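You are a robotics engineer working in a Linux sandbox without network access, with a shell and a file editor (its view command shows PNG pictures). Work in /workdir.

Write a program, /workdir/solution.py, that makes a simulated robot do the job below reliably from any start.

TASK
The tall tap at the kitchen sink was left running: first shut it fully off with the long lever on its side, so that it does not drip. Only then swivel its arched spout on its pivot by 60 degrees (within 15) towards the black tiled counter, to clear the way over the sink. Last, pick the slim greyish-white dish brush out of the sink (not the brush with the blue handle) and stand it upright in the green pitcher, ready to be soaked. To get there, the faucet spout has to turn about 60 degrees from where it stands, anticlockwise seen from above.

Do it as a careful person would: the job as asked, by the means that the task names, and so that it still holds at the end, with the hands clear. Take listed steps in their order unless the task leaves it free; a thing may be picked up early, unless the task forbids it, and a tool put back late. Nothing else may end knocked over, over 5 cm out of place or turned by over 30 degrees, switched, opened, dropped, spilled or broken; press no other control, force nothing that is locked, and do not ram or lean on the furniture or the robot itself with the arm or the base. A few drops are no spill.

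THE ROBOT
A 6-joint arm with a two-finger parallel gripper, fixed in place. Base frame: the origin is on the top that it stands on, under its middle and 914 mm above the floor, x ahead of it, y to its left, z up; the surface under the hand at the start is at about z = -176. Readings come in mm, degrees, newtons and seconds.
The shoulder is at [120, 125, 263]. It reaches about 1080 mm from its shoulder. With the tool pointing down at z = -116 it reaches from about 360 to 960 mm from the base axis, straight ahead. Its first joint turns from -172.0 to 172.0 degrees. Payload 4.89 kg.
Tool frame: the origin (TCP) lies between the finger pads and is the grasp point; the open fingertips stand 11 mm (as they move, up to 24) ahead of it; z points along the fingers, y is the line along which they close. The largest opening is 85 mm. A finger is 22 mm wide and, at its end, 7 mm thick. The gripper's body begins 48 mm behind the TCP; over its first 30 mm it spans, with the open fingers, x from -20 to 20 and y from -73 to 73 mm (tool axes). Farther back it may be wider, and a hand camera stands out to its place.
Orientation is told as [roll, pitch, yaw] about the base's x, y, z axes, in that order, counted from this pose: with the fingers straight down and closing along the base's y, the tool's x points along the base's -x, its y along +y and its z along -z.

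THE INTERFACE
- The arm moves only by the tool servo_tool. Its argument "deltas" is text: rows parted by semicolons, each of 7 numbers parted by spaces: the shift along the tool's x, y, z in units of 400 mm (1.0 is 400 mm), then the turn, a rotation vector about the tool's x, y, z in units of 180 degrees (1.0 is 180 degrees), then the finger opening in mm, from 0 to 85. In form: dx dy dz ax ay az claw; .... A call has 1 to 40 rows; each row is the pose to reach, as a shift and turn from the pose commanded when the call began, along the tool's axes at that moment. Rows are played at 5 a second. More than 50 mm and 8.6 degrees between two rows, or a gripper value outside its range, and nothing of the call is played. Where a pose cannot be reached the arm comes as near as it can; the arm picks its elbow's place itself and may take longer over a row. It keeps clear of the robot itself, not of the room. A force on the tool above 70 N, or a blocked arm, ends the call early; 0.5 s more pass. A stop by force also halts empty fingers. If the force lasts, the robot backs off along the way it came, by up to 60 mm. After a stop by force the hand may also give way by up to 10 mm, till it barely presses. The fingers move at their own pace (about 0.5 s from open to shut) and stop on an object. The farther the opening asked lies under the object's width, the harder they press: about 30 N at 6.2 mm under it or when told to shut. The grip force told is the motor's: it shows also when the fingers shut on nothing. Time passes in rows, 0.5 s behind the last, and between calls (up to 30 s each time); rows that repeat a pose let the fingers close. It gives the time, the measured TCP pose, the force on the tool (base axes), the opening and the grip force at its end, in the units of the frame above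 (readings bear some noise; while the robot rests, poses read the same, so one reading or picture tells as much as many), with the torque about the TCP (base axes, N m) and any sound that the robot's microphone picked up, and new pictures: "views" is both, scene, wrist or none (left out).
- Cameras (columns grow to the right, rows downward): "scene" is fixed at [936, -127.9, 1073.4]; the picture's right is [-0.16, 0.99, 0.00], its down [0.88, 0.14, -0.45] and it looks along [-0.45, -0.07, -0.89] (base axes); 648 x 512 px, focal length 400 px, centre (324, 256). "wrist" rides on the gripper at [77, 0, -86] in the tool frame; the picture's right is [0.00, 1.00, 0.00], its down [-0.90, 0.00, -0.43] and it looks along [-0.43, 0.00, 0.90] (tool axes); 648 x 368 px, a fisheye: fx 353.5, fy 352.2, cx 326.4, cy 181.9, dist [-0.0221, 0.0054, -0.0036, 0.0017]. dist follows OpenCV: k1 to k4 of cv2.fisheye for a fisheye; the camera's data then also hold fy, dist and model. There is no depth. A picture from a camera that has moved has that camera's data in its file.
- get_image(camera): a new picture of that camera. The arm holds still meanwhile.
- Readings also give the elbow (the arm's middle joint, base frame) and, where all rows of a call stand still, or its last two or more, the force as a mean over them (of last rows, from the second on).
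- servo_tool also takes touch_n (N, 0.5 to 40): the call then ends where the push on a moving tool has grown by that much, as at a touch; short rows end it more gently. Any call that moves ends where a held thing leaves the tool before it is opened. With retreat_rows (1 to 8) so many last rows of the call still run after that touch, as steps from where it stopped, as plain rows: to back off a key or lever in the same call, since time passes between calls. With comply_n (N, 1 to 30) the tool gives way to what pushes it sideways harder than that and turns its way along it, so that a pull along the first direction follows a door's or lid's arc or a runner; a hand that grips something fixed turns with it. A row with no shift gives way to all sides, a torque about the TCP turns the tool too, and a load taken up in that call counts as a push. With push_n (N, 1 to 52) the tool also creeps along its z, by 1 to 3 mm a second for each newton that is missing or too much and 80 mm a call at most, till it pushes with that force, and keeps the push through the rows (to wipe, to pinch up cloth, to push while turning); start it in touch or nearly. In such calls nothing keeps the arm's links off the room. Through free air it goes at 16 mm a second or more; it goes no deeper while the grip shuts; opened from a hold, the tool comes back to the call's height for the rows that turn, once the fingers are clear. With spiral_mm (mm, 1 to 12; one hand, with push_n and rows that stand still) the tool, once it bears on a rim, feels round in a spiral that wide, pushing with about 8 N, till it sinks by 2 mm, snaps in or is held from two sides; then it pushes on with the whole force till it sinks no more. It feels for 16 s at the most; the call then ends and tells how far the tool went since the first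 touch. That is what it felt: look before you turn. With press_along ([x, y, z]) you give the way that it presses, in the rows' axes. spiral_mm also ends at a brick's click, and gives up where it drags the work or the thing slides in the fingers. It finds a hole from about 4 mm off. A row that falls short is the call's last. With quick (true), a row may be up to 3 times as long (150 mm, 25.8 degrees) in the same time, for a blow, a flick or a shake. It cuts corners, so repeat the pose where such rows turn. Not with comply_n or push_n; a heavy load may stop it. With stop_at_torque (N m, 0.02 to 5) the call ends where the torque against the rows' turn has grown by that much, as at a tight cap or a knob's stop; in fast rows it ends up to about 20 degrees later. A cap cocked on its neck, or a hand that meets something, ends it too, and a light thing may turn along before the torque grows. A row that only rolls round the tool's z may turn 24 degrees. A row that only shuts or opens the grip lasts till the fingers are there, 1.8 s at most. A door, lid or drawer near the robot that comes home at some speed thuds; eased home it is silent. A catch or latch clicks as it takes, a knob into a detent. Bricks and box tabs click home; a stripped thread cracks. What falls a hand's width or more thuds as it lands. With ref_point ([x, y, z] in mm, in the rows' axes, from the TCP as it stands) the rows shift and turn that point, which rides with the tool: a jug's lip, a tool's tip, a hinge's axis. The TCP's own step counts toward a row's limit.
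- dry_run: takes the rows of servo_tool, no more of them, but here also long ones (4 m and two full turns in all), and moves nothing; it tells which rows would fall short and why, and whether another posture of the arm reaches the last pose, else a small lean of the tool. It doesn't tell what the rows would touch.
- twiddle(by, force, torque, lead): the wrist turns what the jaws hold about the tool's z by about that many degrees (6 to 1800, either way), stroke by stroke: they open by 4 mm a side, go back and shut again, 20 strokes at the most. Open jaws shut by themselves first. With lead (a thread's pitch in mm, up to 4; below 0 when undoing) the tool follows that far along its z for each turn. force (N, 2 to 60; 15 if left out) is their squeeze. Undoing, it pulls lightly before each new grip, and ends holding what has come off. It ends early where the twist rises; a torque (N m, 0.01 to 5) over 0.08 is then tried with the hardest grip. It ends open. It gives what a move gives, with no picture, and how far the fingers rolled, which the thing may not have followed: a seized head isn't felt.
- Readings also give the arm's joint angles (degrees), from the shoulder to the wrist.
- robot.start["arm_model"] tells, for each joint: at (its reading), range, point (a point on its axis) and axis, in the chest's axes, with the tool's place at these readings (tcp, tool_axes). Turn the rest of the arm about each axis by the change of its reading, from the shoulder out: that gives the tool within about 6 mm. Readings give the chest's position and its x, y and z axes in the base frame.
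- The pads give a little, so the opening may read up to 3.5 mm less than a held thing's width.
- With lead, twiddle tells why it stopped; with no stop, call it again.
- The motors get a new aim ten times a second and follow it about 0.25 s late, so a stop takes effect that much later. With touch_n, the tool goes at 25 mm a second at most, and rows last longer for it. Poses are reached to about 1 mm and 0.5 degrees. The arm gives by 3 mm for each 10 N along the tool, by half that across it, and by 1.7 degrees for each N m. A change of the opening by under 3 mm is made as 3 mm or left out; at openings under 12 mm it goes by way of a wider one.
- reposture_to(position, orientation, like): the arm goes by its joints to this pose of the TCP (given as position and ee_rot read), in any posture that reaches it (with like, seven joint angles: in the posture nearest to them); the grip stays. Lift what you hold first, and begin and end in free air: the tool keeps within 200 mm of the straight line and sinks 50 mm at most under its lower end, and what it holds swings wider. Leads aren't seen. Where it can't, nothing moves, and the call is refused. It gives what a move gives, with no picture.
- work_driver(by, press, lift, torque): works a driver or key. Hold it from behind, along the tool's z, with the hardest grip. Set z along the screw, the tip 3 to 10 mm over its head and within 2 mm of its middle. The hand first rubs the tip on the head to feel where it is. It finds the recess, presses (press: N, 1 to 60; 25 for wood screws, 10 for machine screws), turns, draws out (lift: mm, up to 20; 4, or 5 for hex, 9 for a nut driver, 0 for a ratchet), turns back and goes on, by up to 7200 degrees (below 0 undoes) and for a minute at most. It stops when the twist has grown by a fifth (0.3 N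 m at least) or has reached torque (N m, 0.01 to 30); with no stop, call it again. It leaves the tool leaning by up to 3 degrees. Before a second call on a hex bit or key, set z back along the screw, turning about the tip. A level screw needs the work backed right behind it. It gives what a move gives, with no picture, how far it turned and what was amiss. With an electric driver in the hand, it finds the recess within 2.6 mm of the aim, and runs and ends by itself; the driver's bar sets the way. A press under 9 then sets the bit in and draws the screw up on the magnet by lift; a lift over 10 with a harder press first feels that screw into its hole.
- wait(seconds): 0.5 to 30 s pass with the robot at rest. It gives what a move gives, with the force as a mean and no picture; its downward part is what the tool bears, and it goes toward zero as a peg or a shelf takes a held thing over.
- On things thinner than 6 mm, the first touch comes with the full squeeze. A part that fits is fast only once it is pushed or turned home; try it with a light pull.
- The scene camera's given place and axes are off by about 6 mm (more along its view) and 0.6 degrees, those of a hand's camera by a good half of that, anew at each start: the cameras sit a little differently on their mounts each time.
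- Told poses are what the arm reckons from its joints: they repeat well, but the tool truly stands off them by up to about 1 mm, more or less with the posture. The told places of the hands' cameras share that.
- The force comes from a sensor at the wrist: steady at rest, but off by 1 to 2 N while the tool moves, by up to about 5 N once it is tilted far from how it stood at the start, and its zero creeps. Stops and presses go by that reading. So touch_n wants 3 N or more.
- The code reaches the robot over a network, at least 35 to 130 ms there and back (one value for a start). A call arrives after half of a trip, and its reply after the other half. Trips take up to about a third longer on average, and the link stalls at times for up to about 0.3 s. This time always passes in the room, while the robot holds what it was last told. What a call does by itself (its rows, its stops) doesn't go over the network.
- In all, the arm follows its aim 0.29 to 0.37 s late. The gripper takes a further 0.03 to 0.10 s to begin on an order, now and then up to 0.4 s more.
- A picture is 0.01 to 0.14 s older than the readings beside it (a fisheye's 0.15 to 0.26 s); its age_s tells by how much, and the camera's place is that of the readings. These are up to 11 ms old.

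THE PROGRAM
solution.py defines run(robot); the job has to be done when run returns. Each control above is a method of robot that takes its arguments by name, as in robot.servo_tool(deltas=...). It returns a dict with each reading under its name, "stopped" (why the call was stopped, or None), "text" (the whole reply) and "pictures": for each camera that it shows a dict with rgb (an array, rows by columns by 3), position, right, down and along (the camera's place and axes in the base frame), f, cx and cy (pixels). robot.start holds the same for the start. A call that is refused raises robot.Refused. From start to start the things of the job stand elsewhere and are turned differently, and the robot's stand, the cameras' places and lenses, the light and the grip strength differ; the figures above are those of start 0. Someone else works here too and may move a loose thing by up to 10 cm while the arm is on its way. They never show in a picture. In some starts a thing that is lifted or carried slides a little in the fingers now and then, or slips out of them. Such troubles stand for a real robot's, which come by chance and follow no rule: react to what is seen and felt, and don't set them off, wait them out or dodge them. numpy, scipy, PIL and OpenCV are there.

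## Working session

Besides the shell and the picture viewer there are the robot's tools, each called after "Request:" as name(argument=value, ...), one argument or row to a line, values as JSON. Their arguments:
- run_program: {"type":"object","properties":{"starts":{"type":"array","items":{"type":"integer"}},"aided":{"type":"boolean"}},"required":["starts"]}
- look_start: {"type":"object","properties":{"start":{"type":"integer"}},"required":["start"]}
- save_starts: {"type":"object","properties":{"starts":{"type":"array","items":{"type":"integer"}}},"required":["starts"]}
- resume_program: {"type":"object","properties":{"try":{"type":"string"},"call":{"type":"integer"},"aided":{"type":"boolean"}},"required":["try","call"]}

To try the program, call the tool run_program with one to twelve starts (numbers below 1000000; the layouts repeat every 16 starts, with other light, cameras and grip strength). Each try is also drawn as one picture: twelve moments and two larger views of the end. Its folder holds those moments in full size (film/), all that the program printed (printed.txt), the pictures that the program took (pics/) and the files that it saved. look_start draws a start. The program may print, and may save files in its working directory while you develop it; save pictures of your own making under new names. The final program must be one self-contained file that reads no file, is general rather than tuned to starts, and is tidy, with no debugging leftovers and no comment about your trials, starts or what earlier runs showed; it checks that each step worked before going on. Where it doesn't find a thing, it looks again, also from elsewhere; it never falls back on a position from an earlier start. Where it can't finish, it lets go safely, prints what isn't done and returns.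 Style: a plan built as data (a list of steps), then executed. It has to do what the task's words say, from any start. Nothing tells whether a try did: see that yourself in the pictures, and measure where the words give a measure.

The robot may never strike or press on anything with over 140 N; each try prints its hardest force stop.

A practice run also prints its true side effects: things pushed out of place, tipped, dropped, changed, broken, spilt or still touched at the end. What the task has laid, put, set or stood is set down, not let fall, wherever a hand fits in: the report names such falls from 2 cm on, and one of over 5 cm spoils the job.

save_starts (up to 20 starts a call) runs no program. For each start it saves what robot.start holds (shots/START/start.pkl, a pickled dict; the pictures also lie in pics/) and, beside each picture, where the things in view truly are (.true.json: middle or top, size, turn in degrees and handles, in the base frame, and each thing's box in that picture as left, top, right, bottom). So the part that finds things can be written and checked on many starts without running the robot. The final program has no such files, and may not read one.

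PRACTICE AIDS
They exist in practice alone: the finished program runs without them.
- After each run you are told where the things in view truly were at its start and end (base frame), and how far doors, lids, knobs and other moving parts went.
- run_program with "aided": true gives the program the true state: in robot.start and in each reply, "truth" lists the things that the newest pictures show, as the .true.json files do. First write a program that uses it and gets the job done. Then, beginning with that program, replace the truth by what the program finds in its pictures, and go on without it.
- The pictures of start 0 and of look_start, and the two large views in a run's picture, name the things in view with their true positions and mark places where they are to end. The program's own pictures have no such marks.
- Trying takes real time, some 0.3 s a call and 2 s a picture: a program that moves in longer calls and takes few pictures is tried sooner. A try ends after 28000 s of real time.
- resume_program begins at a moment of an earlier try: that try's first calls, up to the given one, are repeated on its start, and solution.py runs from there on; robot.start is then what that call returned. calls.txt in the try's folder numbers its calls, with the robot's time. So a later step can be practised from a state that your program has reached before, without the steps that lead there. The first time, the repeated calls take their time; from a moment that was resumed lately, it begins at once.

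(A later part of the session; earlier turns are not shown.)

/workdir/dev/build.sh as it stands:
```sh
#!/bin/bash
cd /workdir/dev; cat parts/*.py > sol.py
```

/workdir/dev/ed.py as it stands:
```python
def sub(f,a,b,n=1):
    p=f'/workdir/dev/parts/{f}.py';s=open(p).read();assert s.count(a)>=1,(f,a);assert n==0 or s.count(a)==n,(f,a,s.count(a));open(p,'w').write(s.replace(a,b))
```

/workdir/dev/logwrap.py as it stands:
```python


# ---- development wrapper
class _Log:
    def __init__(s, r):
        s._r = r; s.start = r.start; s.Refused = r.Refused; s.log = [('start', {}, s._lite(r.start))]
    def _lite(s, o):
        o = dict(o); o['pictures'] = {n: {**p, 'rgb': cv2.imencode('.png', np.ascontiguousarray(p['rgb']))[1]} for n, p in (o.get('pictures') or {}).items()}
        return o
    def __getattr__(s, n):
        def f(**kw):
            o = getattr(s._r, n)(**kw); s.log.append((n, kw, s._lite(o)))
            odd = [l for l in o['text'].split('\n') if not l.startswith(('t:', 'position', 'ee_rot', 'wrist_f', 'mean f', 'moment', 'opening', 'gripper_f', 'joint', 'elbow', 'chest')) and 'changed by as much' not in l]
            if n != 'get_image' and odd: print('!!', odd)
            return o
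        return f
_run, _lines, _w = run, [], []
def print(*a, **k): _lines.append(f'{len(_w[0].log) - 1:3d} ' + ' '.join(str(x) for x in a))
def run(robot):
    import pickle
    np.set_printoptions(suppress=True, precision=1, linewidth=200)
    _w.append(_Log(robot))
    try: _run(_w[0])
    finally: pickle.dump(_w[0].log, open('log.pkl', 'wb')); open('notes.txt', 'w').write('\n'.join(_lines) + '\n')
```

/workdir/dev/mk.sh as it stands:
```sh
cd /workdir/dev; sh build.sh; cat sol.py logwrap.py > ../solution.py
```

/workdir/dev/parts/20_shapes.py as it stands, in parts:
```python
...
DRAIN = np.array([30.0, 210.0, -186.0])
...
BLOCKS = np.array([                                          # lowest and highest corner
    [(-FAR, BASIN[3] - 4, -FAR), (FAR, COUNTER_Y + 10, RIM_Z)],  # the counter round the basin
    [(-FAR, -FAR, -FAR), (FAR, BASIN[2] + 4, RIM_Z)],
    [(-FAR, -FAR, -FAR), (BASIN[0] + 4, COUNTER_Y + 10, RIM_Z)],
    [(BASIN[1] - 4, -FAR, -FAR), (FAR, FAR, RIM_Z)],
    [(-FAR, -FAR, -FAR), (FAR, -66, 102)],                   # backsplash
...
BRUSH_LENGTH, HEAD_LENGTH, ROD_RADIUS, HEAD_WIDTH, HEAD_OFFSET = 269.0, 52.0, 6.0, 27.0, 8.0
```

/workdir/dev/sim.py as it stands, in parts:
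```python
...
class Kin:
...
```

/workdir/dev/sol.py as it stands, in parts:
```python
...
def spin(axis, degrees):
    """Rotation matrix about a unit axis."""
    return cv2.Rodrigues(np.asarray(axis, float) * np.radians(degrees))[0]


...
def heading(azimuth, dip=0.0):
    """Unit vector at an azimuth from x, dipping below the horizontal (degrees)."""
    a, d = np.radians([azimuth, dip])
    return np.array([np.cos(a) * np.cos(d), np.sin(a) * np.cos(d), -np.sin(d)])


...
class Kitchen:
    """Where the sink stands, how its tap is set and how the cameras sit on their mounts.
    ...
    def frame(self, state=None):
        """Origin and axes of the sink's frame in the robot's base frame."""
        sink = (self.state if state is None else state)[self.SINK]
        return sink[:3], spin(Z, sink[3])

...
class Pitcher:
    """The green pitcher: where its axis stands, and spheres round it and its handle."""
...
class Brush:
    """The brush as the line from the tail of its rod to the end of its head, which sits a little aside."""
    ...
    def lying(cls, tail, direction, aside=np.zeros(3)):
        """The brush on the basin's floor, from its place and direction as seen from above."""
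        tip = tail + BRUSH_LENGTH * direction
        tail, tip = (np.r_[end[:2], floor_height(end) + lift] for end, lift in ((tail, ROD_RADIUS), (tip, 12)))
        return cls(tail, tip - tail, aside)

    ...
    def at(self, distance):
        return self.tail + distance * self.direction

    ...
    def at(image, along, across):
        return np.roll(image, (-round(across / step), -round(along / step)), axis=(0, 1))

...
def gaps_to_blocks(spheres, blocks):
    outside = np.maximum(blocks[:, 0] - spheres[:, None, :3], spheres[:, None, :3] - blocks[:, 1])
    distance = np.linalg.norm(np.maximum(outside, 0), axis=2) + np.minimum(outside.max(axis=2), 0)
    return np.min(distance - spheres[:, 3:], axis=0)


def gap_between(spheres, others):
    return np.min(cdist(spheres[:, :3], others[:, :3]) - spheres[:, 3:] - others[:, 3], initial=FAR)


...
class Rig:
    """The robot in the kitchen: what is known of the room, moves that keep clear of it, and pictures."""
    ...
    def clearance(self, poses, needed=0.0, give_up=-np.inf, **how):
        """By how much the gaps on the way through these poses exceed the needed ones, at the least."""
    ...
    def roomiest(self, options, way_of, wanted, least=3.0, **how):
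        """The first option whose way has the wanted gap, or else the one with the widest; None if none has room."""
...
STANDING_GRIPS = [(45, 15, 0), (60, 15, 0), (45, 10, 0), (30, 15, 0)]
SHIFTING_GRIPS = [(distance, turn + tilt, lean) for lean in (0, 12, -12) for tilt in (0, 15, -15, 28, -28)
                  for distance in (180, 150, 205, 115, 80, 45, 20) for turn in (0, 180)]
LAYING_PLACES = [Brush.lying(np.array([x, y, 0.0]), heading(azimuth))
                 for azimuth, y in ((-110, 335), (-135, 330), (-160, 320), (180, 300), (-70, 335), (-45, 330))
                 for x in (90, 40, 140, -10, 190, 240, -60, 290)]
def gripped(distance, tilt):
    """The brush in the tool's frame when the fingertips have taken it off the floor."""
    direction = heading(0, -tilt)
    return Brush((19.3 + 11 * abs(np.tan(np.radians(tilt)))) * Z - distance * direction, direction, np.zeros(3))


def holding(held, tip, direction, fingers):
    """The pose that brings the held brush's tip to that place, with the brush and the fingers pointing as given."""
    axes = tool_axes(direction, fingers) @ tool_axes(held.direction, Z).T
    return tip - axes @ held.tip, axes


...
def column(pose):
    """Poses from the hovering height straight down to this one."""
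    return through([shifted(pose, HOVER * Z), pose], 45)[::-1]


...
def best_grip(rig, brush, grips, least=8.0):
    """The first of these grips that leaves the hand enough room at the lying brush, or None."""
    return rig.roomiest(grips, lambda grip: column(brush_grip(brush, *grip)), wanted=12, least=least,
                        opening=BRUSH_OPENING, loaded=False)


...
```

```bash
cd /workdir/dev; cat > e1.py <<'E'
from ed import sub
sub('70_brush','''                 for azimuth, y in ((-110, 335), (-135, 330), (-160, 320), (180, 300), (-70, 335), (-45, 330))
                 for x in (90, 40, 140, -10, 190, 240, -60, 290)]
''','''                 for azimuth, y in ((180, 300), (-160, 320), (-135, 330), (-90, 330))
                 for x in (30, 0, 60, -30, 100, 160, 220, 280)]
''')
sub('70_brush','''              and best_grip(rig, place, STANDING_GRIPS[:1], least=18))
    pose = rig.roomiest((holding(rig.held, place.tip, place.direction, -Z) for place in places), column, wanted=18)
''','''              and best_grip(rig, place, STANDING_GRIPS[:1], least=16))
    poses = (holding(rig.held, place.tip, place.direction, spin(place.direction, lean) @ -Z)
             for place in places for lean in (0, 10, -10))
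    pose = rig.roomiest(poses, column, wanted=20)
''')
E
python e1.py; sh mk.sh
cat > t2.py <<'E'
from sim import *
out=[];sol.note=lambda *a:out.append(a);rng=np.random.default_rng(0)
st=7
r=Kin(st,True);rig=Rig(r);fr=lib.frame(st);rig.kitchen=Kitchen(fr[0],fr[1],np.degrees(fr[2]));rig.kitchen.state[4:6]=0,58
def lay(g):
    rig.held=gripped(*g[:2]);best=(-99,None)
    for p in LAYING_PLACES:
        if np.linalg.norm(p.at(BRUSH_LENGTH-25)-DRAIN)>80 and best_grip(rig,p,STANDING_GRIPS[:1],least=16):
            for lean in (0,10,-10):
                c=rig.clearance(column(holding(rig.held,p.tip,p.direction,spin(p.direction,lean)@-Z)))
                if c>best[0]:best=(round(c),p.tail[:2],round(np.degrees(np.arctan2(*p.direction[1::-1]))),lean)
                if c>=20:return best
    return best
cases=[((89,335),-90,(197,315),5),((89,335),-90,(170,300),0)]
while len(cases)<70:
    m=rng.uniform((-120,70),(330,390));az=rng.uniform(-180,180);t=m-135*heading(az)[:2];b=Brush.lying(np.r_[t,0],heading(az))
    pc=rng.uniform((190,150),(325,320));h=rng.uniform(0,360);P=Pitcher(pc,[h])
    if gaps_to_blocks(b.spheres,BLOCKS).min()>8 and gap_between(b.spheres,P.spheres)>0:cases.append((t,az,pc,h))
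n=0
for t,az,pc,h in cases:
    rig.pitcher=Pitcher(pc,[h]);rig.opening=0;rig.held=None;br=Brush.lying(np.r_[t,0.],heading(az))
    g=best_grip(rig,br,STANDING_GRIPS)
    if g: n+=1;continue
    t0=time.time();g=best_grip(rig,br,SHIFTING_GRIPS,least=2)
    print(np.round(t),round(az),np.round(pc),out[-1],lay(g) if g else '','%.1f'%(time.time()-t0))
print(n)
E
python t2.py
```

```text
[ 89 335] -90 [197 315] ('roomiest 29', (150, 15, 0)) (26, array([ 30., 300.]), 180, 10) 0.1
[ 89 335] -90 [170 300] ('roomiest 14', (205, 28, 0)) (26, array([ 30., 300.]), 180, 10) 0.1
[297. 191.] -165 [192. 288.] ('roomiest 20', (205, 28, 0)) (26, array([ 30., 300.]), 180, 10) 0.1
[ 23. 267.] 16 [316. 289.] ('roomiest 15', (180, 180, 0)) (26, array([ 30., 300.]), 180, 10) 0.0
[148. 229.] -170 [207. 264.] ('roomiest 13', (115, 15, 0)) (26, array([ 30., 300.]), 180, 10) 0.1
[292. 190.] 179 [322. 267.] ('roomiest 15', (115, 0, 0)) (26, array([ 30., 300.]), 180, 10) 0.0
[-97. 160.] -18 [298. 189.] ('roomiest 2', '')  0.3
[-57. 376.] 0 [247. 255.] ('roomiest 2', '')  0.3
[167. 179.] 168 [266. 194.] ('roomiest 17', (115, 0, 12)) (26, array([ 30., 300.]), 180, 10) 0.1
[250.  83.] 173 [267. 151.] ('roomiest 2', '')  0.4
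[263. 381.] -65 [215. 264.] ('roomiest 10', (150, -15, 12)) (8, array([ 60., 300.]), 180, 10) 0.8
[-34. 383.] -109 [299. 233.] ('roomiest 27', (115, 15, 0)) (26, array([ 30., 300.]), 180, 10) 0.1
[104. 139.] 32 [207. 273.] ('roomiest 10', (20, 208, 12)) (8, array([ 60., 320.]), -160, 10) 0.7
[ 99. 190.] 40 [200. 192.] ('roomiest 13', (205, 0, 12)) (26, array([ 30., 300.]), 180, 10) 0.2
[274. 110.] 171 [205. 227.] ('roomiest 2', '')  0.3
[245. 241.] -165 [216. 311.] ('roomiest 18', (115, 0, 0)) (26, array([ 30., 300.]), 180, 10) 0.0
[178. 123.] 84 [260. 229.] ('roomiest 8', (20, 195, -12)) (20, array([100., 300.]), 180, 0) 0.4
[-15. 351.] -5 [254. 194.] ('roomiest 20', (180, 0, 12)) (26, array([ 30., 300.]), 180, 10) 0.1
[-91. 231.] 10 [238. 258.] ('roomiest 25', (180, 180, 0)) (26, array([ 30., 300.]), 180, 10) 0.0
[35. 99.] 45 [270. 208.] ('roomiest 13', (150, 0, 0)) (26, array([ 30., 300.]), 180, 10) 0.0
[ 22. 179.] 40 [242. 246.] ('roomiest 17', (115, 0, 0)) (26, array([ 30., 300.]), 180, 10) 0.0
[219. 118.] 120 [278. 192.] ('roomiest 38', (180, 0, 0)) (26, array([ 30., 300.]), 180, 10) 0.0
[338. 225.] 180 [295. 291.] ('roomiest 32', (180, 0, 0)) (26, array([ 30., 300.]), 180, 10) 0.0
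[-174.  190.] -24 [259. 183.] ('roomiest 2', '')  0.3
[-116.  248.] 25 [311. 226.] ('roomiest 17', (180, 0, 0)) (26, array([ 30., 300.]), 180, 10) 0.0
[ 90. 154.] 46 [311. 179.] ('roomiest 18', (180, 0, 0)) (26, array([ 30., 300.]), 180, 10) 0.0
[-94. 122.] 85 [297. 250.] ('roomiest 17', (205, 180, 0)) (26, array([ 30., 300.]), 180, 10) 0.0
[ 39. 114.] 154 [254. 302.] ('roomiest 2', '')  0.3
[-163.  112.] 45 [241. 270.] ('roomiest 26', (205, 195, 0)) (19, array([  0., 320.]), -160, 0) 0.5
[339. 120.] 136 [271. 284.] ('roomiest 11', (20, 195, 0)) (20, array([100., 300.]), 180, 0) 0.4
[-113.  195.] -2 [254. 290.] ('roomiest 14', (180, 208, 0)) (1, array([ 30., 320.]), -160, 0) 0.5
[-180.  181.] -17 [305. 261.] ('roomiest 2', '')  0.4
[354. 195.] 174 [248. 292.] ('roomiest 18', (205, 0, 0)) (26, array([ 30., 300.]), 180, 10) 0.0
[ 68. 198.] 0 [217. 308.] ('roomiest 20', (205, 195, 0)) (19, array([  0., 320.]), -160, 0) 0.4
[218. 156.] 129 [253. 291.] ('roomiest 12', (205, 195, 0)) (19, array([  0., 320.]), -160, 0) 0.4
[343. 233.] 172 [247. 318.] ('roomiest 15', (205, 0, 0)) (26, array([ 30., 300.]), 180, 10) 0.0
[ 96. 214.] 177 [192. 213.] ('roomiest 18', (45, 0, 12)) (26, array([ 30., 300.]), 180, 10) 0.2
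[ 59. 376.] -74 [252. 158.] ('roomiest 17', (150, 0, 0)) (26, array([ 30., 300.]), 180, 10) 0.0
[-90. 335.] 2 [202. 226.] ('roomiest 16', (180, 180, 12)) (26, array([ 30., 300.]), 180, 10) 0.1
[-125.  258.] 16 [249. 262.] ('roomiest 29', (180, 0, 0)) (26, array([ 30., 300.]), 180, 10) 0.0
[  8. 383.] -46 [196. 314.] ('roomiest 7', (80, 15, 12)) (26, array([  0., 300.]), 180, 10) 0.4
[302. 116.] 148 [302. 295.] ('roomiest 23', (180, 0, 0)) (26, array([ 30., 300.]), 180, 10) 0.0
[ 43. 131.] 22 [193. 246.] ('roomiest 2', (20, 195, -12)) (16, array([100., 320.]), -160, 0) 0.8
[ -5. 129.] 37 [305. 200.] ('roomiest 29', (180, 0, 0)) (26, array([ 30., 300.]), 180, 10) 0.0
[ 26. 210.] -156 [196. 244.] ('roomiest 12', (45, 28, 0)) (22, array([ 30., 300.]), 180, 0) 0.1
[329. 308.] -155 [304. 221.] ('roomiest 12', (180, 0, 0)) (26, array([ 30., 300.]), 180, 10) 0.0
[-193.   87.] 8 [267. 238.] ('roomiest 2', '')  0.4
[177. 324.] -44 [225. 202.] ('roomiest 9', (20, 0, -12)) (20, array([ 30., 300.]), 180, 0) 0.3
[117. 144.] 58 [251. 169.] ('roomiest 16', (205, 180, -12)) (26, array([ 30., 300.]), 180, 10) 0.3
[115. 364.] -92 [301. 224.] ('roomiest 12', (150, 0, 0)) (26, array([ 30., 300.]), 180, 10) 0.0
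[-96. 372.] -16 [318. 203.] ('roomiest 15', (180, 180, 0)) (26, array([ 30., 300.]), 180, 10) 0.0
[78. 78.] 125 [190. 301.] ('roomiest 21', (205, 195, 12)) (19, array([  0., 320.]), -160, 0) 0.5
[360. 211.] -160 [222. 243.] ('roomiest 2', '')  0.3
17
```

```bash
cd /workdir/dev; sh mk.sh; cat > sm.sh <<'E'
# summary of a run: only what is out of the ordinary
for d in /workdir/runs/$1_*; do python - $d <<'P'
import sys,re
d=sys.argv[1];L=open(d+'/notes.txt').read().split('\n');o=[]
for l in L:
    l=re.sub(' +',' ',l).strip();w=l.split(' ')
    if len(w)<2 or w[1] in('roomiest','done:','first') or re.search(r"\['stops so far: \d+'\]$",l):continue
    if w[1] in('fit','lever','spout','brush','pitcher','held','mouth','stands','lying','floor','seated') and len(sys.argv)<3:
        k=w[1]
        if k=='fit' and float(w[2])>.68:continue
        if k=='lever' and abs(float(w[2]))<1.6 and float(w[3])>.2:continue
        if k=='spout' and 57<=float(w[2])<=59.5 and float(w[3])>.2:continue
        if k=='brush':
            if float(w[2])>.72 and re.search(r'\[ ?(8[789]|9[0-3])\.\d* 33\d',l):continue
        if k=='pitcher':
            p=[float(x) for x in re.findall(r'-?[\d.]+',l.split('[')[1])[:2]];last=globals().get('pp',p);pp=p
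            if float(w[2])>.6 and abs(p[0]-last[0])+abs(p[1]-last[1])<9:continue
        if k=='held' and float(w[2])>.93 and 12<float(l.split('[')[1].split(']')[0])<23:continue
        if k=='mouth' and float(w[2])>.8:continue
        if k=='stands' and float(w[2])>.09:continue
        if k=='lying' and float(w[2])>.85 and float(w[3])>.55:continue
        if k=='floor' and w[2:4]==['False','True'] and abs(float(l.strip(']').split()[-1]))<2.5:continue
        if k=='seated' and -2<float(l.strip(']').split()[-1])<5.5:continue
    o.append(l[:200])
print('==',d.split('/')[-1],'|'.join(o))
P
done
E
python sim.py 105 | head -8; python sim.py 208 | head -6;python sim.py 22 | head -6
```

```text
first 1.00 [ 610. -390.    0.    0.   45.    0.    0.    0.    0.    0.    0.    0.    0.    0.    0.    0.    0.    0.]
   -> 8 [ 151.9 -466.4  725. ] [-95.3  12.4  30.   42.4  89.9 -95.3]
roomiest -8 
   -> 29 [496.8 -85.1 522.7] [-18.9  -1.7  80.5  71.3 107.5 -16.2]
roomiest 43 
   -> 32 [ 460.  -193.1  305.4] [-44.4 -14.5 147.8 178.3  88.1 126.5]
fit 1.00 [ 610. -390.    0.    0.   45.    0.    0.    0.    0.    0.    0.    0.    0.    0.    0.    0.    0.    0.]
done: find the sink and its tap
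first 1.00 [ 610. -390.    0.    0.   45.    0.    0.    0.    0.    0.    0.    0.    0.    0.    0.    0.    0.    0.]
   -> 7 [ 130.4 -290.6  572.4] [-103.   -26.1   90.5   64.5   90.  -103. ]
roomiest -0 
   -> 25 [496.8 -85.1 522.7] [-18.9  -1.8  80.5  71.3 107.5 -16.2]
roomiest 43 
   -> 32 [ 460.  -193.1  305.4] [-44.4 -14.4 147.8 178.4  88.1 126.5]
first 1.00 [ 156. -636.    0.  -45.   45.    0.    0.    0.    0.    0.    0.    0.    0.    0.    0.    0.    0.    0.]
   -> 7 [ -27.1 -473.4  725. ] [-116.6   13.5   28.7   42.1   90.  -116.6]
roomiest 3 
   -> 15 [ 291.6 -340.4  522.7] [-64.3  -6.3  84.7  71.1 107.5 -16.6]
roomiest 0 
   -> 32 [ 189.2 -390.7  305.4] [-93.8 -22.3 152.  174.5  85.  123.4]
```

Request:
run_program(
  starts=[105,208,252,243,22,103,247,245,110,111,112,113],
)

```text
start 105: the program ran to its end; ended at 159 s after 80 calls; force stops 0; side effects: none; picture: runs/018_start105/film.png
truly, at the start (base frame, mm): faucet lever middle [517.0, -396.0, 82.0], turned to 45.0 degrees (shut 0.0, open 45.0); faucet spout middle [610.0, -276.0, 315.0], turned to 0.0 degrees (shut 0.0, open 60.0); dish brush middle [692.0, -190.0, -166.0], turned -90.0 degrees; stoneware pitcher middle [824.0, -138.0, -85.0], turned 180.0 degrees; jade plant middle [299.0, -494.0, 492.0], turned -95.0 degrees; sink window right sash middle [292.0, -618.0, 718.0], turned to 0.0 degrees (shut 0.0, open 40.0); paper towel roll middle [-210.0, -395.0, 651.0], turned to 0.0 degrees (shut 0.0, open 360.0)
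truly, at the end (base frame, mm): faucet lever middle [517.0, -390.0, 84.0], turned to 0.0 degrees (shut 0.0, open 45.0); faucet spout middle [513.0, -330.0, 315.0], turned to 58.1 degrees (shut 0.0, open 60.0); dish brush middle [868.0, -153.0, -38.0], turned -30.0 degrees; stoneware pitcher middle [824.0, -138.0, -85.0], turned 180.0 degrees
truly, parts that move: faucet lever turns from 0 (shut) to 45 (open) degrees: 45 at the start, -0 to 45 on the way, 0 at the end; faucet spout turns from 0 (shut) to 60 (open) degrees: 0 at the start, -0.2 to 58.1 on the way, 58.1 at the end; sink window right sash turns from 0 (shut) to 40 (open) degrees: 0 at the start, 0 to 0 on the way, 0 at the end; paper towel roll turns from 0 (shut) to 360 (open) degrees: 0 at the start, 0 to 0 on the way, 0 at the end; drinking water lever turns from 0 (shut) to 60 (open) degrees: 0 at the start, 0 to 0 on the way, 0 at the end; soap dispenser pump slides from 0 (shut) to 13 (open) mm: -0 at the start, -0 to -0 on the way, -0 at the end; right tip-out tray turns from 0 (shut) to 40 (open) degrees: -0 at the start, -0 to -0 on the way, -0 at the end; sink window left crank turns from 0 (shut) to 720 (open) degrees: 0 at the start, 0 to 0 on the way, 0 at the end

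start 208: the program ran to its end; ended at 5 s after 2 calls; force stops 0; side effects: none; picture: runs/018_start208/film.png
truly, at the start (base frame, mm): faucet lever middle [517.0, -396.0, 82.0], turned to 45.0 degrees (shut 0.0, open 45.0); faucet spout middle [610.0, -276.0, 315.0], turned to 0.0 degrees (shut 0.0, open 60.0); dish brush middle [692.0, -190.0, -166.0], turned -90.0 degrees; stoneware pitcher middle [848.0, -89.0, -85.0], turned -159.0 degrees; jade plant middle [301.0, -495.0, 492.0], turned -90.0 degrees; sink window right crank middle [110.0, -555.0, 355.0], turned to 0.0 degrees (shut 0.0, open 720.0); sink window right sash middle [292.0, -618.0, 718.0], turned to 0.0 degrees (shut 0.0, open 40.0)
truly, at the end (base frame, mm): faucet lever middle [517.0, -396.0, 82.0], turned to 45.0 degrees (shut 0.0, open 45.0); faucet spout middle [610.0, -276.0, 315.0], turned to 0.0 degrees (shut 0.0, open 60.0); dish brush middle [692.0, -190.0, -166.0], turned -90.0 degrees; stoneware pitcher middle [848.0, -89.0, -85.0], turned -159.0 degrees; jade plant middle [301.0, -495.0, 492.0], turned -90.0 degrees; sink window right crank middle [110.0, -555.0, 355.0], turned to 0.0 degrees (shut 0.0, open 720.0); sink window right sash middle [292.0, -618.0, 718.0], turned to 0.0 degrees (shut 0.0, open 40.0)
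truly, parts that move: faucet lever turns from 0 (shut) to 45 (open) degrees: 45 at the start, 45 to 45 on the way, 45 at the end; faucet spout turns from 0 (shut) to 60 (open) degrees: 0 at the start, 0 to 0 on the way, 0 at the end; sink window right crank turns from 0 (shut) to 720 (open) degrees: 0 at the start, 0 to 0 on the way, 0 at the end; sink window right sash turns from 0 (shut) to 40 (open) degrees: 0 at the start, 0 to 0 on the way, 0 at the end

start 252: the program ran to its end; ended at 140 s after 68 calls; force stops 0; side effects: none; picture: runs/018_start252/film.png
truly, at the start (base frame, mm): faucet lever middle [517.0, -396.0, 82.0], turned to 45.0 degrees (shut 0.0, open 45.0); faucet spout middle [610.0, -276.0, 315.0], turned to 0.0 degrees (shut 0.0, open 60.0); dish brush middle [692.0, -190.0, -166.0], turned -90.0 degrees; stoneware pitcher middle [884.0, -69.0, -85.0], turned 152.0 degrees; jade plant middle [301.0, -495.0, 492.0], turned -90.0 degrees; sink window right crank middle [110.0, -555.0, 355.0], turned to 0.0 degrees (shut 0.0, open 720.0); sink window right sash middle [292.0, -618.0, 718.0], turned to 0.0 degrees (shut 0.0, open 40.0); drinking water lever middle [265.0, -400.0, 77.0], turned to 0.0 degrees (shut 0.0, open 60.0)
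truly, at the end (base frame, mm): faucet lever middle [517.0, -390.0, 84.0], turned to 0.0 degrees (shut 0.0, open 45.0); faucet spout middle [514.0, -329.0, 315.0], turned to 57.6 degrees (shut 0.0, open 60.0); dish brush middle [935.0, -85.0, -37.0], turned -15.0 degrees; stoneware pitcher middle [884.0, -69.0, -85.0], turned 152.0 degrees; soap dispenser pump middle [885.0, -400.0, 168.0], slid to -0.0 (shut 0.0, open 13.0); soap dispenser middle [875.0, -400.0, 78.0], turned 180.0 degrees; soap tray middle [830.0, -400.0, 14.0], turned -90.0 degrees
truly, parts that move: faucet lever turns from 0 (shut) to 45 (open) degrees: 45 at the start, -0 to 45 on the way, 0 at the end; faucet spout turns from 0 (shut) to 60 (open) degrees: 0 at the start, 0 to 57.6 on the way, 57.6 at the end; sink window right crank turns from 0 (shut) to 720 (open) degrees: 0 at the start, 0 to 0 on the way, 0 at the end; sink window right sash turns from 0 (shut) to 40 (open) degrees: 0 at the start, 0 to 0 on the way, 0 at the end; drinking water lever turns from 0 (shut) to 60 (open) degrees: 0 at the start, 0 to 0 on the way, 0 at the end; soap dispenser pump slides from 0 (shut) to 13 (open) mm: -0 at the start, -0 to -0 on the way, -0 at the end

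start 243: the program ran to its end; ended at 297 s after 157 calls; force stops 0; side effects: none; picture: runs/018_start243/film.png
truly, at the start (base frame, mm): faucet lever middle [517.0, -396.0, 82.0], turned to 45.0 degrees (shut 0.0, open 45.0); faucet spout middle [610.0, -276.0, 315.0], turned to 0.0 degrees (shut 0.0, open 60.0); dish brush middle [692.0, -190.0, -166.0], turned -90.0 degrees; stoneware pitcher middle [849.0, -150.0, -85.0], turned 51.0 degrees; jade plant middle [301.0, -495.0, 492.0], turned -90.0 degrees; sink window right sash middle [292.0, -618.0, 718.0], turned to 0.0 degrees (shut 0.0, open 40.0); sink window right crank middle [110.0, -555.0, 355.0], turned to 0.0 degrees (shut 0.0, open 720.0); mint plant middle [681.0, -500.0, 412.0], turned -90.0 degrees
truly, at the end (base frame, mm): faucet lever middle [517.0, -390.0, 84.0], turned to 0.0 degrees (shut 0.0, open 45.0); faucet spout middle [513.0, -330.0, 315.0], turned to 58.2 degrees (shut 0.0, open 60.0); dish brush middle [500.0, -99.0, -162.0], turned 91.0 degrees; stoneware pitcher middle [849.0, -150.0, -85.0], turned 51.0 degrees
truly, parts that move: faucet lever turns from 0 (shut) to 45 (open) degrees: 45 at the start, -0 to 45 on the way, 0 at the end; faucet spout turns from 0 (shut) to 60 (open) degrees: 0 at the start, 0 to 58.2 on the way, 58.2 at the end; sink window right sash turns from 0 (shut) to 40 (open) degrees: 0 at the start, 0 to 0 on the way, 0 at the end; sink window right crank turns from 0 (shut) to 720 (open) degrees: 0 at the start, 0 to 0 on the way, 0 at the end; drinking water lever turns from 0 (shut) to 60 (open) degrees: 0 at the start, 0 to 0 on the way, 0 at the end; soap dispenser pump slides from 0 (shut) to 13 (open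) mm: -0 at the start, -0 to -0 on the way, -0 at the end

start 22: the program ran to its end; ended at 5 s after 2 calls; force stops 0; side effects: none; picture: runs/018_start22/film.png
truly, at the start (base frame, mm): faucet lever middle [85.0, -575.0, 82.0], turned to 45.0 degrees (shut 0.0, open 45.0); faucet spout middle [236.0, -556.0, 315.0], turned to 0.0 degrees (shut 0.0, open 60.0); dish brush middle [355.0, -553.0, -166.0], turned -135.0 degrees; stoneware pitcher middle [472.0, -716.0, -85.0], turned -10.0 degrees; jade plant middle [-137.0, -492.0, 492.0], turned -135.0 degrees; sink window right sash middle [-230.0, -572.0, 718.0], turned to 0.0 degrees (shut 0.0, open 40.0); mint plant middle [128.0, -765.0, 412.0], turned -135.0 degrees
truly, at the end (base frame, mm): faucet lever middle [85.0, -575.0, 82.0], turned to 45.0 degrees (shut 0.0, open 45.0); faucet spout middle [236.0, -556.0, 315.0], turned to 0.0 degrees (shut 0.0, open 60.0); dish brush middle [355.0, -553.0, -166.0], turned -135.0 degrees; stoneware pitcher middle [472.0, -716.0, -85.0], turned -10.0 degrees; jade plant middle [-137.0, -492.0, 492.0], turned -135.0 degrees; sink window right sash middle [-230.0, -572.0, 718.0], turned to 0.0 degrees (shut 0.0, open 40.0); mint plant middle [128.0, -765.0, 412.0], turned -135.0 degrees
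truly, parts that move: faucet lever turns from 0 (shut) to 45 (open) degrees: 45 at the start, 45 to 45 on the way, 45 at the end; faucet spout turns from 0 (shut) to 60 (open) degrees: 0 at the start, 0 to 0 on the way, 0 at the end; sink window right sash turns from 0 (shut) to 40 (open) degrees: 0 at the start, 0 to 0 on the way, 0 at the end

start 103: the program ran to its end; ended at 143 s after 68 calls; force stops 0; side effects: none; picture: runs/018_start103/film.png
truly, at the start (base frame, mm): faucet lever middle [517.0, -396.0, 82.0], turned to 45.0 degrees (shut 0.0, open 45.0); faucet spout middle [610.0, -276.0, 315.0], turned to 0.0 degrees (shut 0.0, open 60.0); dish brush middle [692.0, -190.0, -166.0], turned -90.0 degrees; stoneware pitcher middle [828.0, -71.0, -85.0], turned 5.0 degrees
truly, at the end (base frame, mm): faucet lever middle [517.0, -390.0, 84.0], turned to 0.0 degrees (shut 0.0, open 45.0); faucet spout middle [513.0, -330.0, 315.0], turned to 58.1 degrees (shut 0.0, open 60.0); dish brush middle [812.0, -135.0, -166.0], turned 164.0 degrees; stoneware pitcher middle [828.0, -71.0, -85.0], turned 5.0 degrees
truly, parts that move: faucet lever turns from 0 (shut) to 45 (open) degrees: 45 at the start, -0 to 45 on the way, 0 at the end; faucet spout turns from 0 (shut) to 60 (open) degrees: 0 at the start, -0.2 to 58.1 on the way, 58.1 at the end; drinking water lever turns from 0 (shut) to 60 (open) degrees: 0 at the start, 0 to 0 on the way, 0 at the end; soap dispenser pump slides from 0 (shut) to 13 (open) mm: -0 at the start, -0 to -0 on the way, -0 at the end; sink window right crank turns from 0 (shut) to 720 (open) degrees: 0 at the start, 0 to 0 on the way, 0 at the end; sink window right sash turns from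 0 (shut) to 40 (open) degrees: 0 at the start, 0 to 0 on the way, 0 at the end; right tip-out tray turns from 0 (shut) to 40 (open) degrees: -0 at the start, -0 to -0 on the way, -0 at the end

start 247: the program ran to its end; ended at 188 s after 91 calls; force stops 0; side effects: none; picture: runs/018_start247/film.png
truly, at the start (base frame, mm): faucet lever middle [517.0, -396.0, 82.0], turned to 45.0 degrees (shut 0.0, open 45.0); faucet spout middle [610.0, -276.0, 315.0], turned to 0.0 degrees (shut 0.0, open 60.0); dish brush middle [692.0, -190.0, -166.0], turned -90.0 degrees; stoneware pitcher middle [828.0, -71.0, -85.0], turned 5.0 degrees; jade plant middle [301.0, -495.0, 492.0], turned -90.0 degrees; sink window right crank middle [110.0, -555.0, 355.0], turned to 0.0 degrees (shut 0.0, open 720.0); sink window right sash middle [292.0, -618.0, 718.0], turned to 0.0 degrees (shut 0.0, open 40.0)
truly, at the end (base frame, mm): faucet lever middle [517.0, -390.0, 84.0], turned to 0.0 degrees (shut 0.0, open 45.0); faucet spout middle [514.0, -329.0, 315.0], turned to 57.7 degrees (shut 0.0, open 60.0); dish brush middle [504.0, -88.0, -166.0], turned 178.0 degrees; stoneware pitcher middle [828.0, -71.0, -85.0], turned 5.0 degrees
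truly, parts that move: faucet lever turns from 0 (shut) to 45 (open) degrees: 45 at the start, -0 to 45 on the way, 0 at the end; faucet spout turns from 0 (shut) to 60 (open) degrees: 0 at the start, 0 to 57.7 on the way, 57.7 at the end; sink window right crank turns from 0 (shut) to 720 (open) degrees: 0 at the start, 0 to 0 on the way, 0 at the end; sink window right sash turns from 0 (shut) to 40 (open) degrees: 0 at the start, 0 to 0 on the way, 0 at the end; drinking water lever turns from 0 (shut) to 60 (open) degrees: 0 at the start, 0 to 0 on the way, 0 at the end; soap dispenser pump slides from 0 (shut) to 13 (open) mm: -0 at the start, -0 to -0 on the way, -0 at the end; left tip-out tray turns from 0 (shut) to 40 (open) degrees: -0 at the start, -0 to -0 on the way, -0 at the end

start 245: the program ran to its end; ended at 177 s after 87 calls; force stops 0; side effects: none; picture: runs/018_start245/film.png
truly, at the start (base frame, mm): faucet lever middle [85.0, -646.0, 82.0], turned to 45.0 degrees (shut 0.0, open 45.0); faucet spout middle [236.0, -626.0, 315.0], turned to 0.0 degrees (shut 0.0, open 60.0); dish brush middle [355.0, -624.0, -166.0], turned -135.0 degrees; stoneware pitcher middle [519.0, -777.0, -85.0], turned 171.0 degrees; jade plant middle [-137.0, -563.0, 492.0], turned -135.0 degrees; sink window right sash middle [-230.0, -643.0, 718.0], turned to 0.0 degrees (shut 0.0, open 40.0)
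truly, at the end (base frame, mm): faucet lever middle [90.0, -641.0, 84.0], turned to 0.0 degrees (shut 0.0, open 45.0); faucet spout middle [129.0, -596.0, 315.0], turned to 58.7 degrees (shut 0.0, open 60.0); dish brush middle [541.0, -784.0, -35.0], turned -58.0 degrees; stoneware pitcher middle [519.0, -777.0, -85.0], turned 171.0 degrees; soap dispenser pump middle [343.0, -908.0, 168.0], slid to -0.0 (shut 0.0, open 13.0); soap dispenser middle [336.0, -901.0, 78.0], turned 135.0 degrees; soap tray middle [304.0, -870.0, 14.0], turned -135.0 degrees; pothos cutting middle [330.0, -1002.0, 426.0], turned -135.0 degrees; sink stopper middle [428.0, -993.0, 19.0], turned -135.0 degrees; mint plant middle [128.0, -835.0, 412.0], turned -135.0 degrees; bottle brush middle [540.0, -1107.0, 123.0], turned -94.0 degrees
truly, parts that move: faucet lever turns from 0 (shut) to 45 (open) degrees: 45 at the start, -0 to 45 on the way, 0 at the end; faucet spout turns from 0 (shut) to 60 (open) degrees: 0 at the start, 0 to 58.7 on the way, 58.7 at the end; sink window right sash turns from 0 (shut) to 40 (open) degrees: 0 at the start, 0 to 0 on the way, 0 at the end; drinking water lever turns from 0 (shut) to 60 (open) degrees: 0 at the start, 0 to 0 on the way, 0 at the end; soap dispenser pump slides from 0 (shut) to 13 (open) mm: -0 at the start, -0 to -0 on the way, -0 at the end; sink window left crank turns from 0 (shut) to 720 (open) degrees: 0 at the start, 0 to 0 on the way, 0 at the end

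start 110: the program ran to its end; ended at 147 s after 70 calls; force stops 0; side effects: none; picture: runs/018_start110/film.png
truly, at the start (base frame, mm): faucet lever middle [517.0, -396.0, 82.0], turned to 45.0 degrees (shut 0.0, open 45.0); faucet spout middle [610.0, -276.0, 315.0], turned to 0.0 degrees (shut 0.0, open 60.0); dish brush middle [692.0, -190.0, -166.0], turned -90.0 degrees; stoneware pitcher middle [861.0, -163.0, -85.0], turned 90.0 degrees; jade plant middle [301.0, -495.0, 492.0], turned -90.0 degrees
truly, at the end (base frame, mm): faucet lever middle [517.0, -390.0, 84.0], turned to 0.0 degrees (shut 0.0, open 45.0); faucet spout middle [514.0, -329.0, 315.0], turned to 57.8 degrees (shut 0.0, open 60.0); dish brush middle [884.0, -198.0, -39.0], turned -30.0 degrees; stoneware pitcher middle [861.0, -163.0, -85.0], turned 90.0 degrees; soap dispenser pump middle [885.0, -400.0, 168.0], slid to -0.0 (shut 0.0, open 13.0); soap dispenser middle [875.0, -400.0, 78.0], turned 180.0 degrees; soap tray middle [830.0, -400.0, 14.0], turned -90.0 degrees; mint plant middle [681.0, -500.0, 412.0], turned -90.0 degrees
truly, parts that move: faucet lever turns from 0 (shut) to 45 (open) degrees: 45 at the start, -0 to 45 on the way, 0 at the end; faucet spout turns from 0 (shut) to 60 (open) degrees: 0 at the start, -0.3 to 57.8 on the way, 57.8 at the end; drinking water lever turns from 0 (shut) to 60 (open) degrees: 0 at the start, 0 to 0 on the way, 0 at the end; soap dispenser pump slides from 0 (shut) to 13 (open) mm: -0 at the start, -0 to -0 on the way, -0 at the end; sink window right sash turns from 0 (shut) to 40 (open) degrees: 0 at the start, 0 to 0 on the way, 0 at the end; sink window left crank turns from 0 (shut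) to 720 (open) degrees: 0 at the start, 0 to 0 on the way, 0 at the end

start 111: the program ran to its end; ended at 141 s after 69 calls; force stops 0; side effects: none; picture: runs/018_start111/film.png
truly, at the start (base frame, mm): faucet lever middle [517.0, -396.0, 82.0], turned to 45.0 degrees (shut 0.0, open 45.0); faucet spout middle [610.0, -276.0, 315.0], turned to 0.0 degrees (shut 0.0, open 60.0); dish brush middle [692.0, -190.0, -166.0], turned -90.0 degrees; stoneware pitcher middle [880.0, -68.0, -85.0], turned -167.0 degrees; jade plant middle [301.0, -495.0, 492.0], turned -90.0 degrees
truly, at the end (base frame, mm): faucet lever middle [517.0, -390.0, 84.0], turned to 0.0 degrees (shut 0.0, open 45.0); faucet spout middle [513.0, -330.0, 315.0], turned to 58.0 degrees (shut 0.0, open 60.0); dish brush middle [928.0, -65.0, -39.0], turned 0.0 degrees; stoneware pitcher middle [880.0, -68.0, -85.0], turned -167.0 degrees; soap dispenser pump middle [885.0, -400.0, 168.0], slid to -0.0 (shut 0.0, open 13.0); soap dispenser middle [875.0, -400.0, 78.0], turned 180.0 degrees
truly, parts that move: faucet lever turns from 0 (shut) to 45 (open) degrees: 45 at the start, -0 to 45 on the way, 0 at the end; faucet spout turns from 0 (shut) to 60 (open) degrees: 0 at the start, 0 to 58 on the way, 58 at the end; drinking water lever turns from 0 (shut) to 60 (open) degrees: 0 at the start, 0 to 0 on the way, 0 at the end; soap dispenser pump slides from 0 (shut) to 13 (open) mm: -0 at the start, -0 to -0 on the way, -0 at the end; sink window right crank turns from 0 (shut) to 720 (open) degrees: 0 at the start, 0 to 0 on the way, 0 at the end; sink window right sash turns from 0 (shut) to 40 (open) degrees: 0 at the start, 0 to 0 on the way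, 0 at the end

start 112: the program ran to its end; ended at 145 s after 69 calls; force stops 0; side effects: none; picture: runs/018_start112/film.png
truly, at the start (base frame, mm): faucet lever middle [517.0, -396.0, 82.0], turned to 45.0 degrees (shut 0.0, open 45.0); faucet spout middle [610.0, -276.0, 315.0], turned to 0.0 degrees (shut 0.0, open 60.0); dish brush middle [692.0, -190.0, -166.0], turned -90.0 degrees; stoneware pitcher middle [848.0, -89.0, -85.0], turned -159.0 degrees; jade plant middle [301.0, -495.0, 492.0], turned -90.0 degrees; sink window right sash middle [292.0, -618.0, 718.0], turned to 0.0 degrees (shut 0.0, open 40.0)
truly, at the end (base frame, mm): faucet lever middle [517.0, -390.0, 84.0], turned to 0.0 degrees (shut 0.0, open 45.0); faucet spout middle [513.0, -330.0, 315.0], turned to 58.0 degrees (shut 0.0, open 60.0); dish brush middle [895.0, -88.0, -38.0], turned -15.0 degrees; stoneware pitcher middle [848.0, -89.0, -85.0], turned -159.0 degrees; soap dispenser pump middle [885.0, -400.0, 168.0], slid to -0.0 (shut 0.0, open 13.0); soap dispenser middle [875.0, -400.0, 78.0], turned 180.0 degrees; soap tray middle [830.0, -400.0, 14.0], turned -90.0 degrees
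truly, parts that move: faucet lever turns from 0 (shut) to 45 (open) degrees: 45 at the start, -0 to 45 on the way, 0 at the end; faucet spout turns from 0 (shut) to 60 (open) degrees: 0 at the start, 0 to 58 on the way, 58 at the end; sink window right sash turns from 0 (shut) to 40 (open) degrees: 0 at the start, 0 to 0 on the way, 0 at the end; drinking water lever turns from 0 (shut) to 60 (open) degrees: 0 at the start, 0 to 0 on the way, 0 at the end; soap dispenser pump slides from 0 (shut) to 13 (open) mm: -0 at the start, -0 to -0 on the way, -0 at the end

start 113: the program ran to its end; ended at 141 s after 67 calls; force stops 0; side effects: none; picture: runs/018_start113/film.png
truly, at the start (base frame, mm): faucet lever middle [517.0, -396.0, 82.0], turned to 45.0 degrees (shut 0.0, open 45.0); faucet spout middle [610.0, -276.0, 315.0], turned to 0.0 degrees (shut 0.0, open 60.0); dish brush middle [692.0, -190.0, -166.0], turned -90.0 degrees; stoneware pitcher middle [846.0, -184.0, -85.0], turned -41.0 degrees; jade plant middle [301.0, -495.0, 492.0], turned -90.0 degrees; sink window right sash middle [292.0, -618.0, 718.0], turned to 0.0 degrees (shut 0.0, open 40.0); sink window right crank middle [110.0, -555.0, 355.0], turned to 0.0 degrees (shut 0.0, open 720.0)
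truly, at the end (base frame, mm): faucet lever middle [517.0, -390.0, 84.0], turned to 0.0 degrees (shut 0.0, open 45.0); faucet spout middle [513.0, -329.0, 315.0], turned to 57.8 degrees (shut 0.0, open 60.0); dish brush middle [819.0, -164.0, -35.0], turned -30.0 degrees; stoneware pitcher middle [846.0, -184.0, -85.0], turned -41.0 degrees; soap dispenser pump middle [885.0, -400.0, 168.0], slid to -0.0 (shut 0.0, open 13.0); soap dispenser middle [875.0, -400.0, 78.0], turned 180.0 degrees; soap tray middle [830.0, -400.0, 14.0], turned -90.0 degrees; mint plant middle [681.0, -500.0, 412.0], turned -90.0 degrees; pothos cutting middle [941.0, -476.0, 426.0], turned -90.0 degrees
truly, parts that move: faucet lever turns from 0 (shut) to 45 (open) degrees: 45 at the start, -0 to 45 on the way, 0 at the end; faucet spout turns from 0 (shut) to 60 (open) degrees: 0 at the start, 0 to 57.8 on the way, 57.8 at the end; sink window right sash turns from 0 (shut) to 40 (open) degrees: 0 at the start, 0 to 0 on the way, 0 at the end; sink window right crank turns from 0 (shut) to 720 (open) degrees: 0 at the start, 0 to 0 on the way, 0 at the end; drinking water lever turns from 0 (shut) to 60 (open) degrees: 0 at the start, 0 to 0 on the way, 0 at the end; soap dispenser pump slides from 0 (shut) to 13 (open) mm: -0 at the start, -0 to -0 on the way, -0 at the end; sink window left crank turns from 0 (shut) to 720 (open) degrees: 0 at the start, 0 to 0 on the way, 0 at the end
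```

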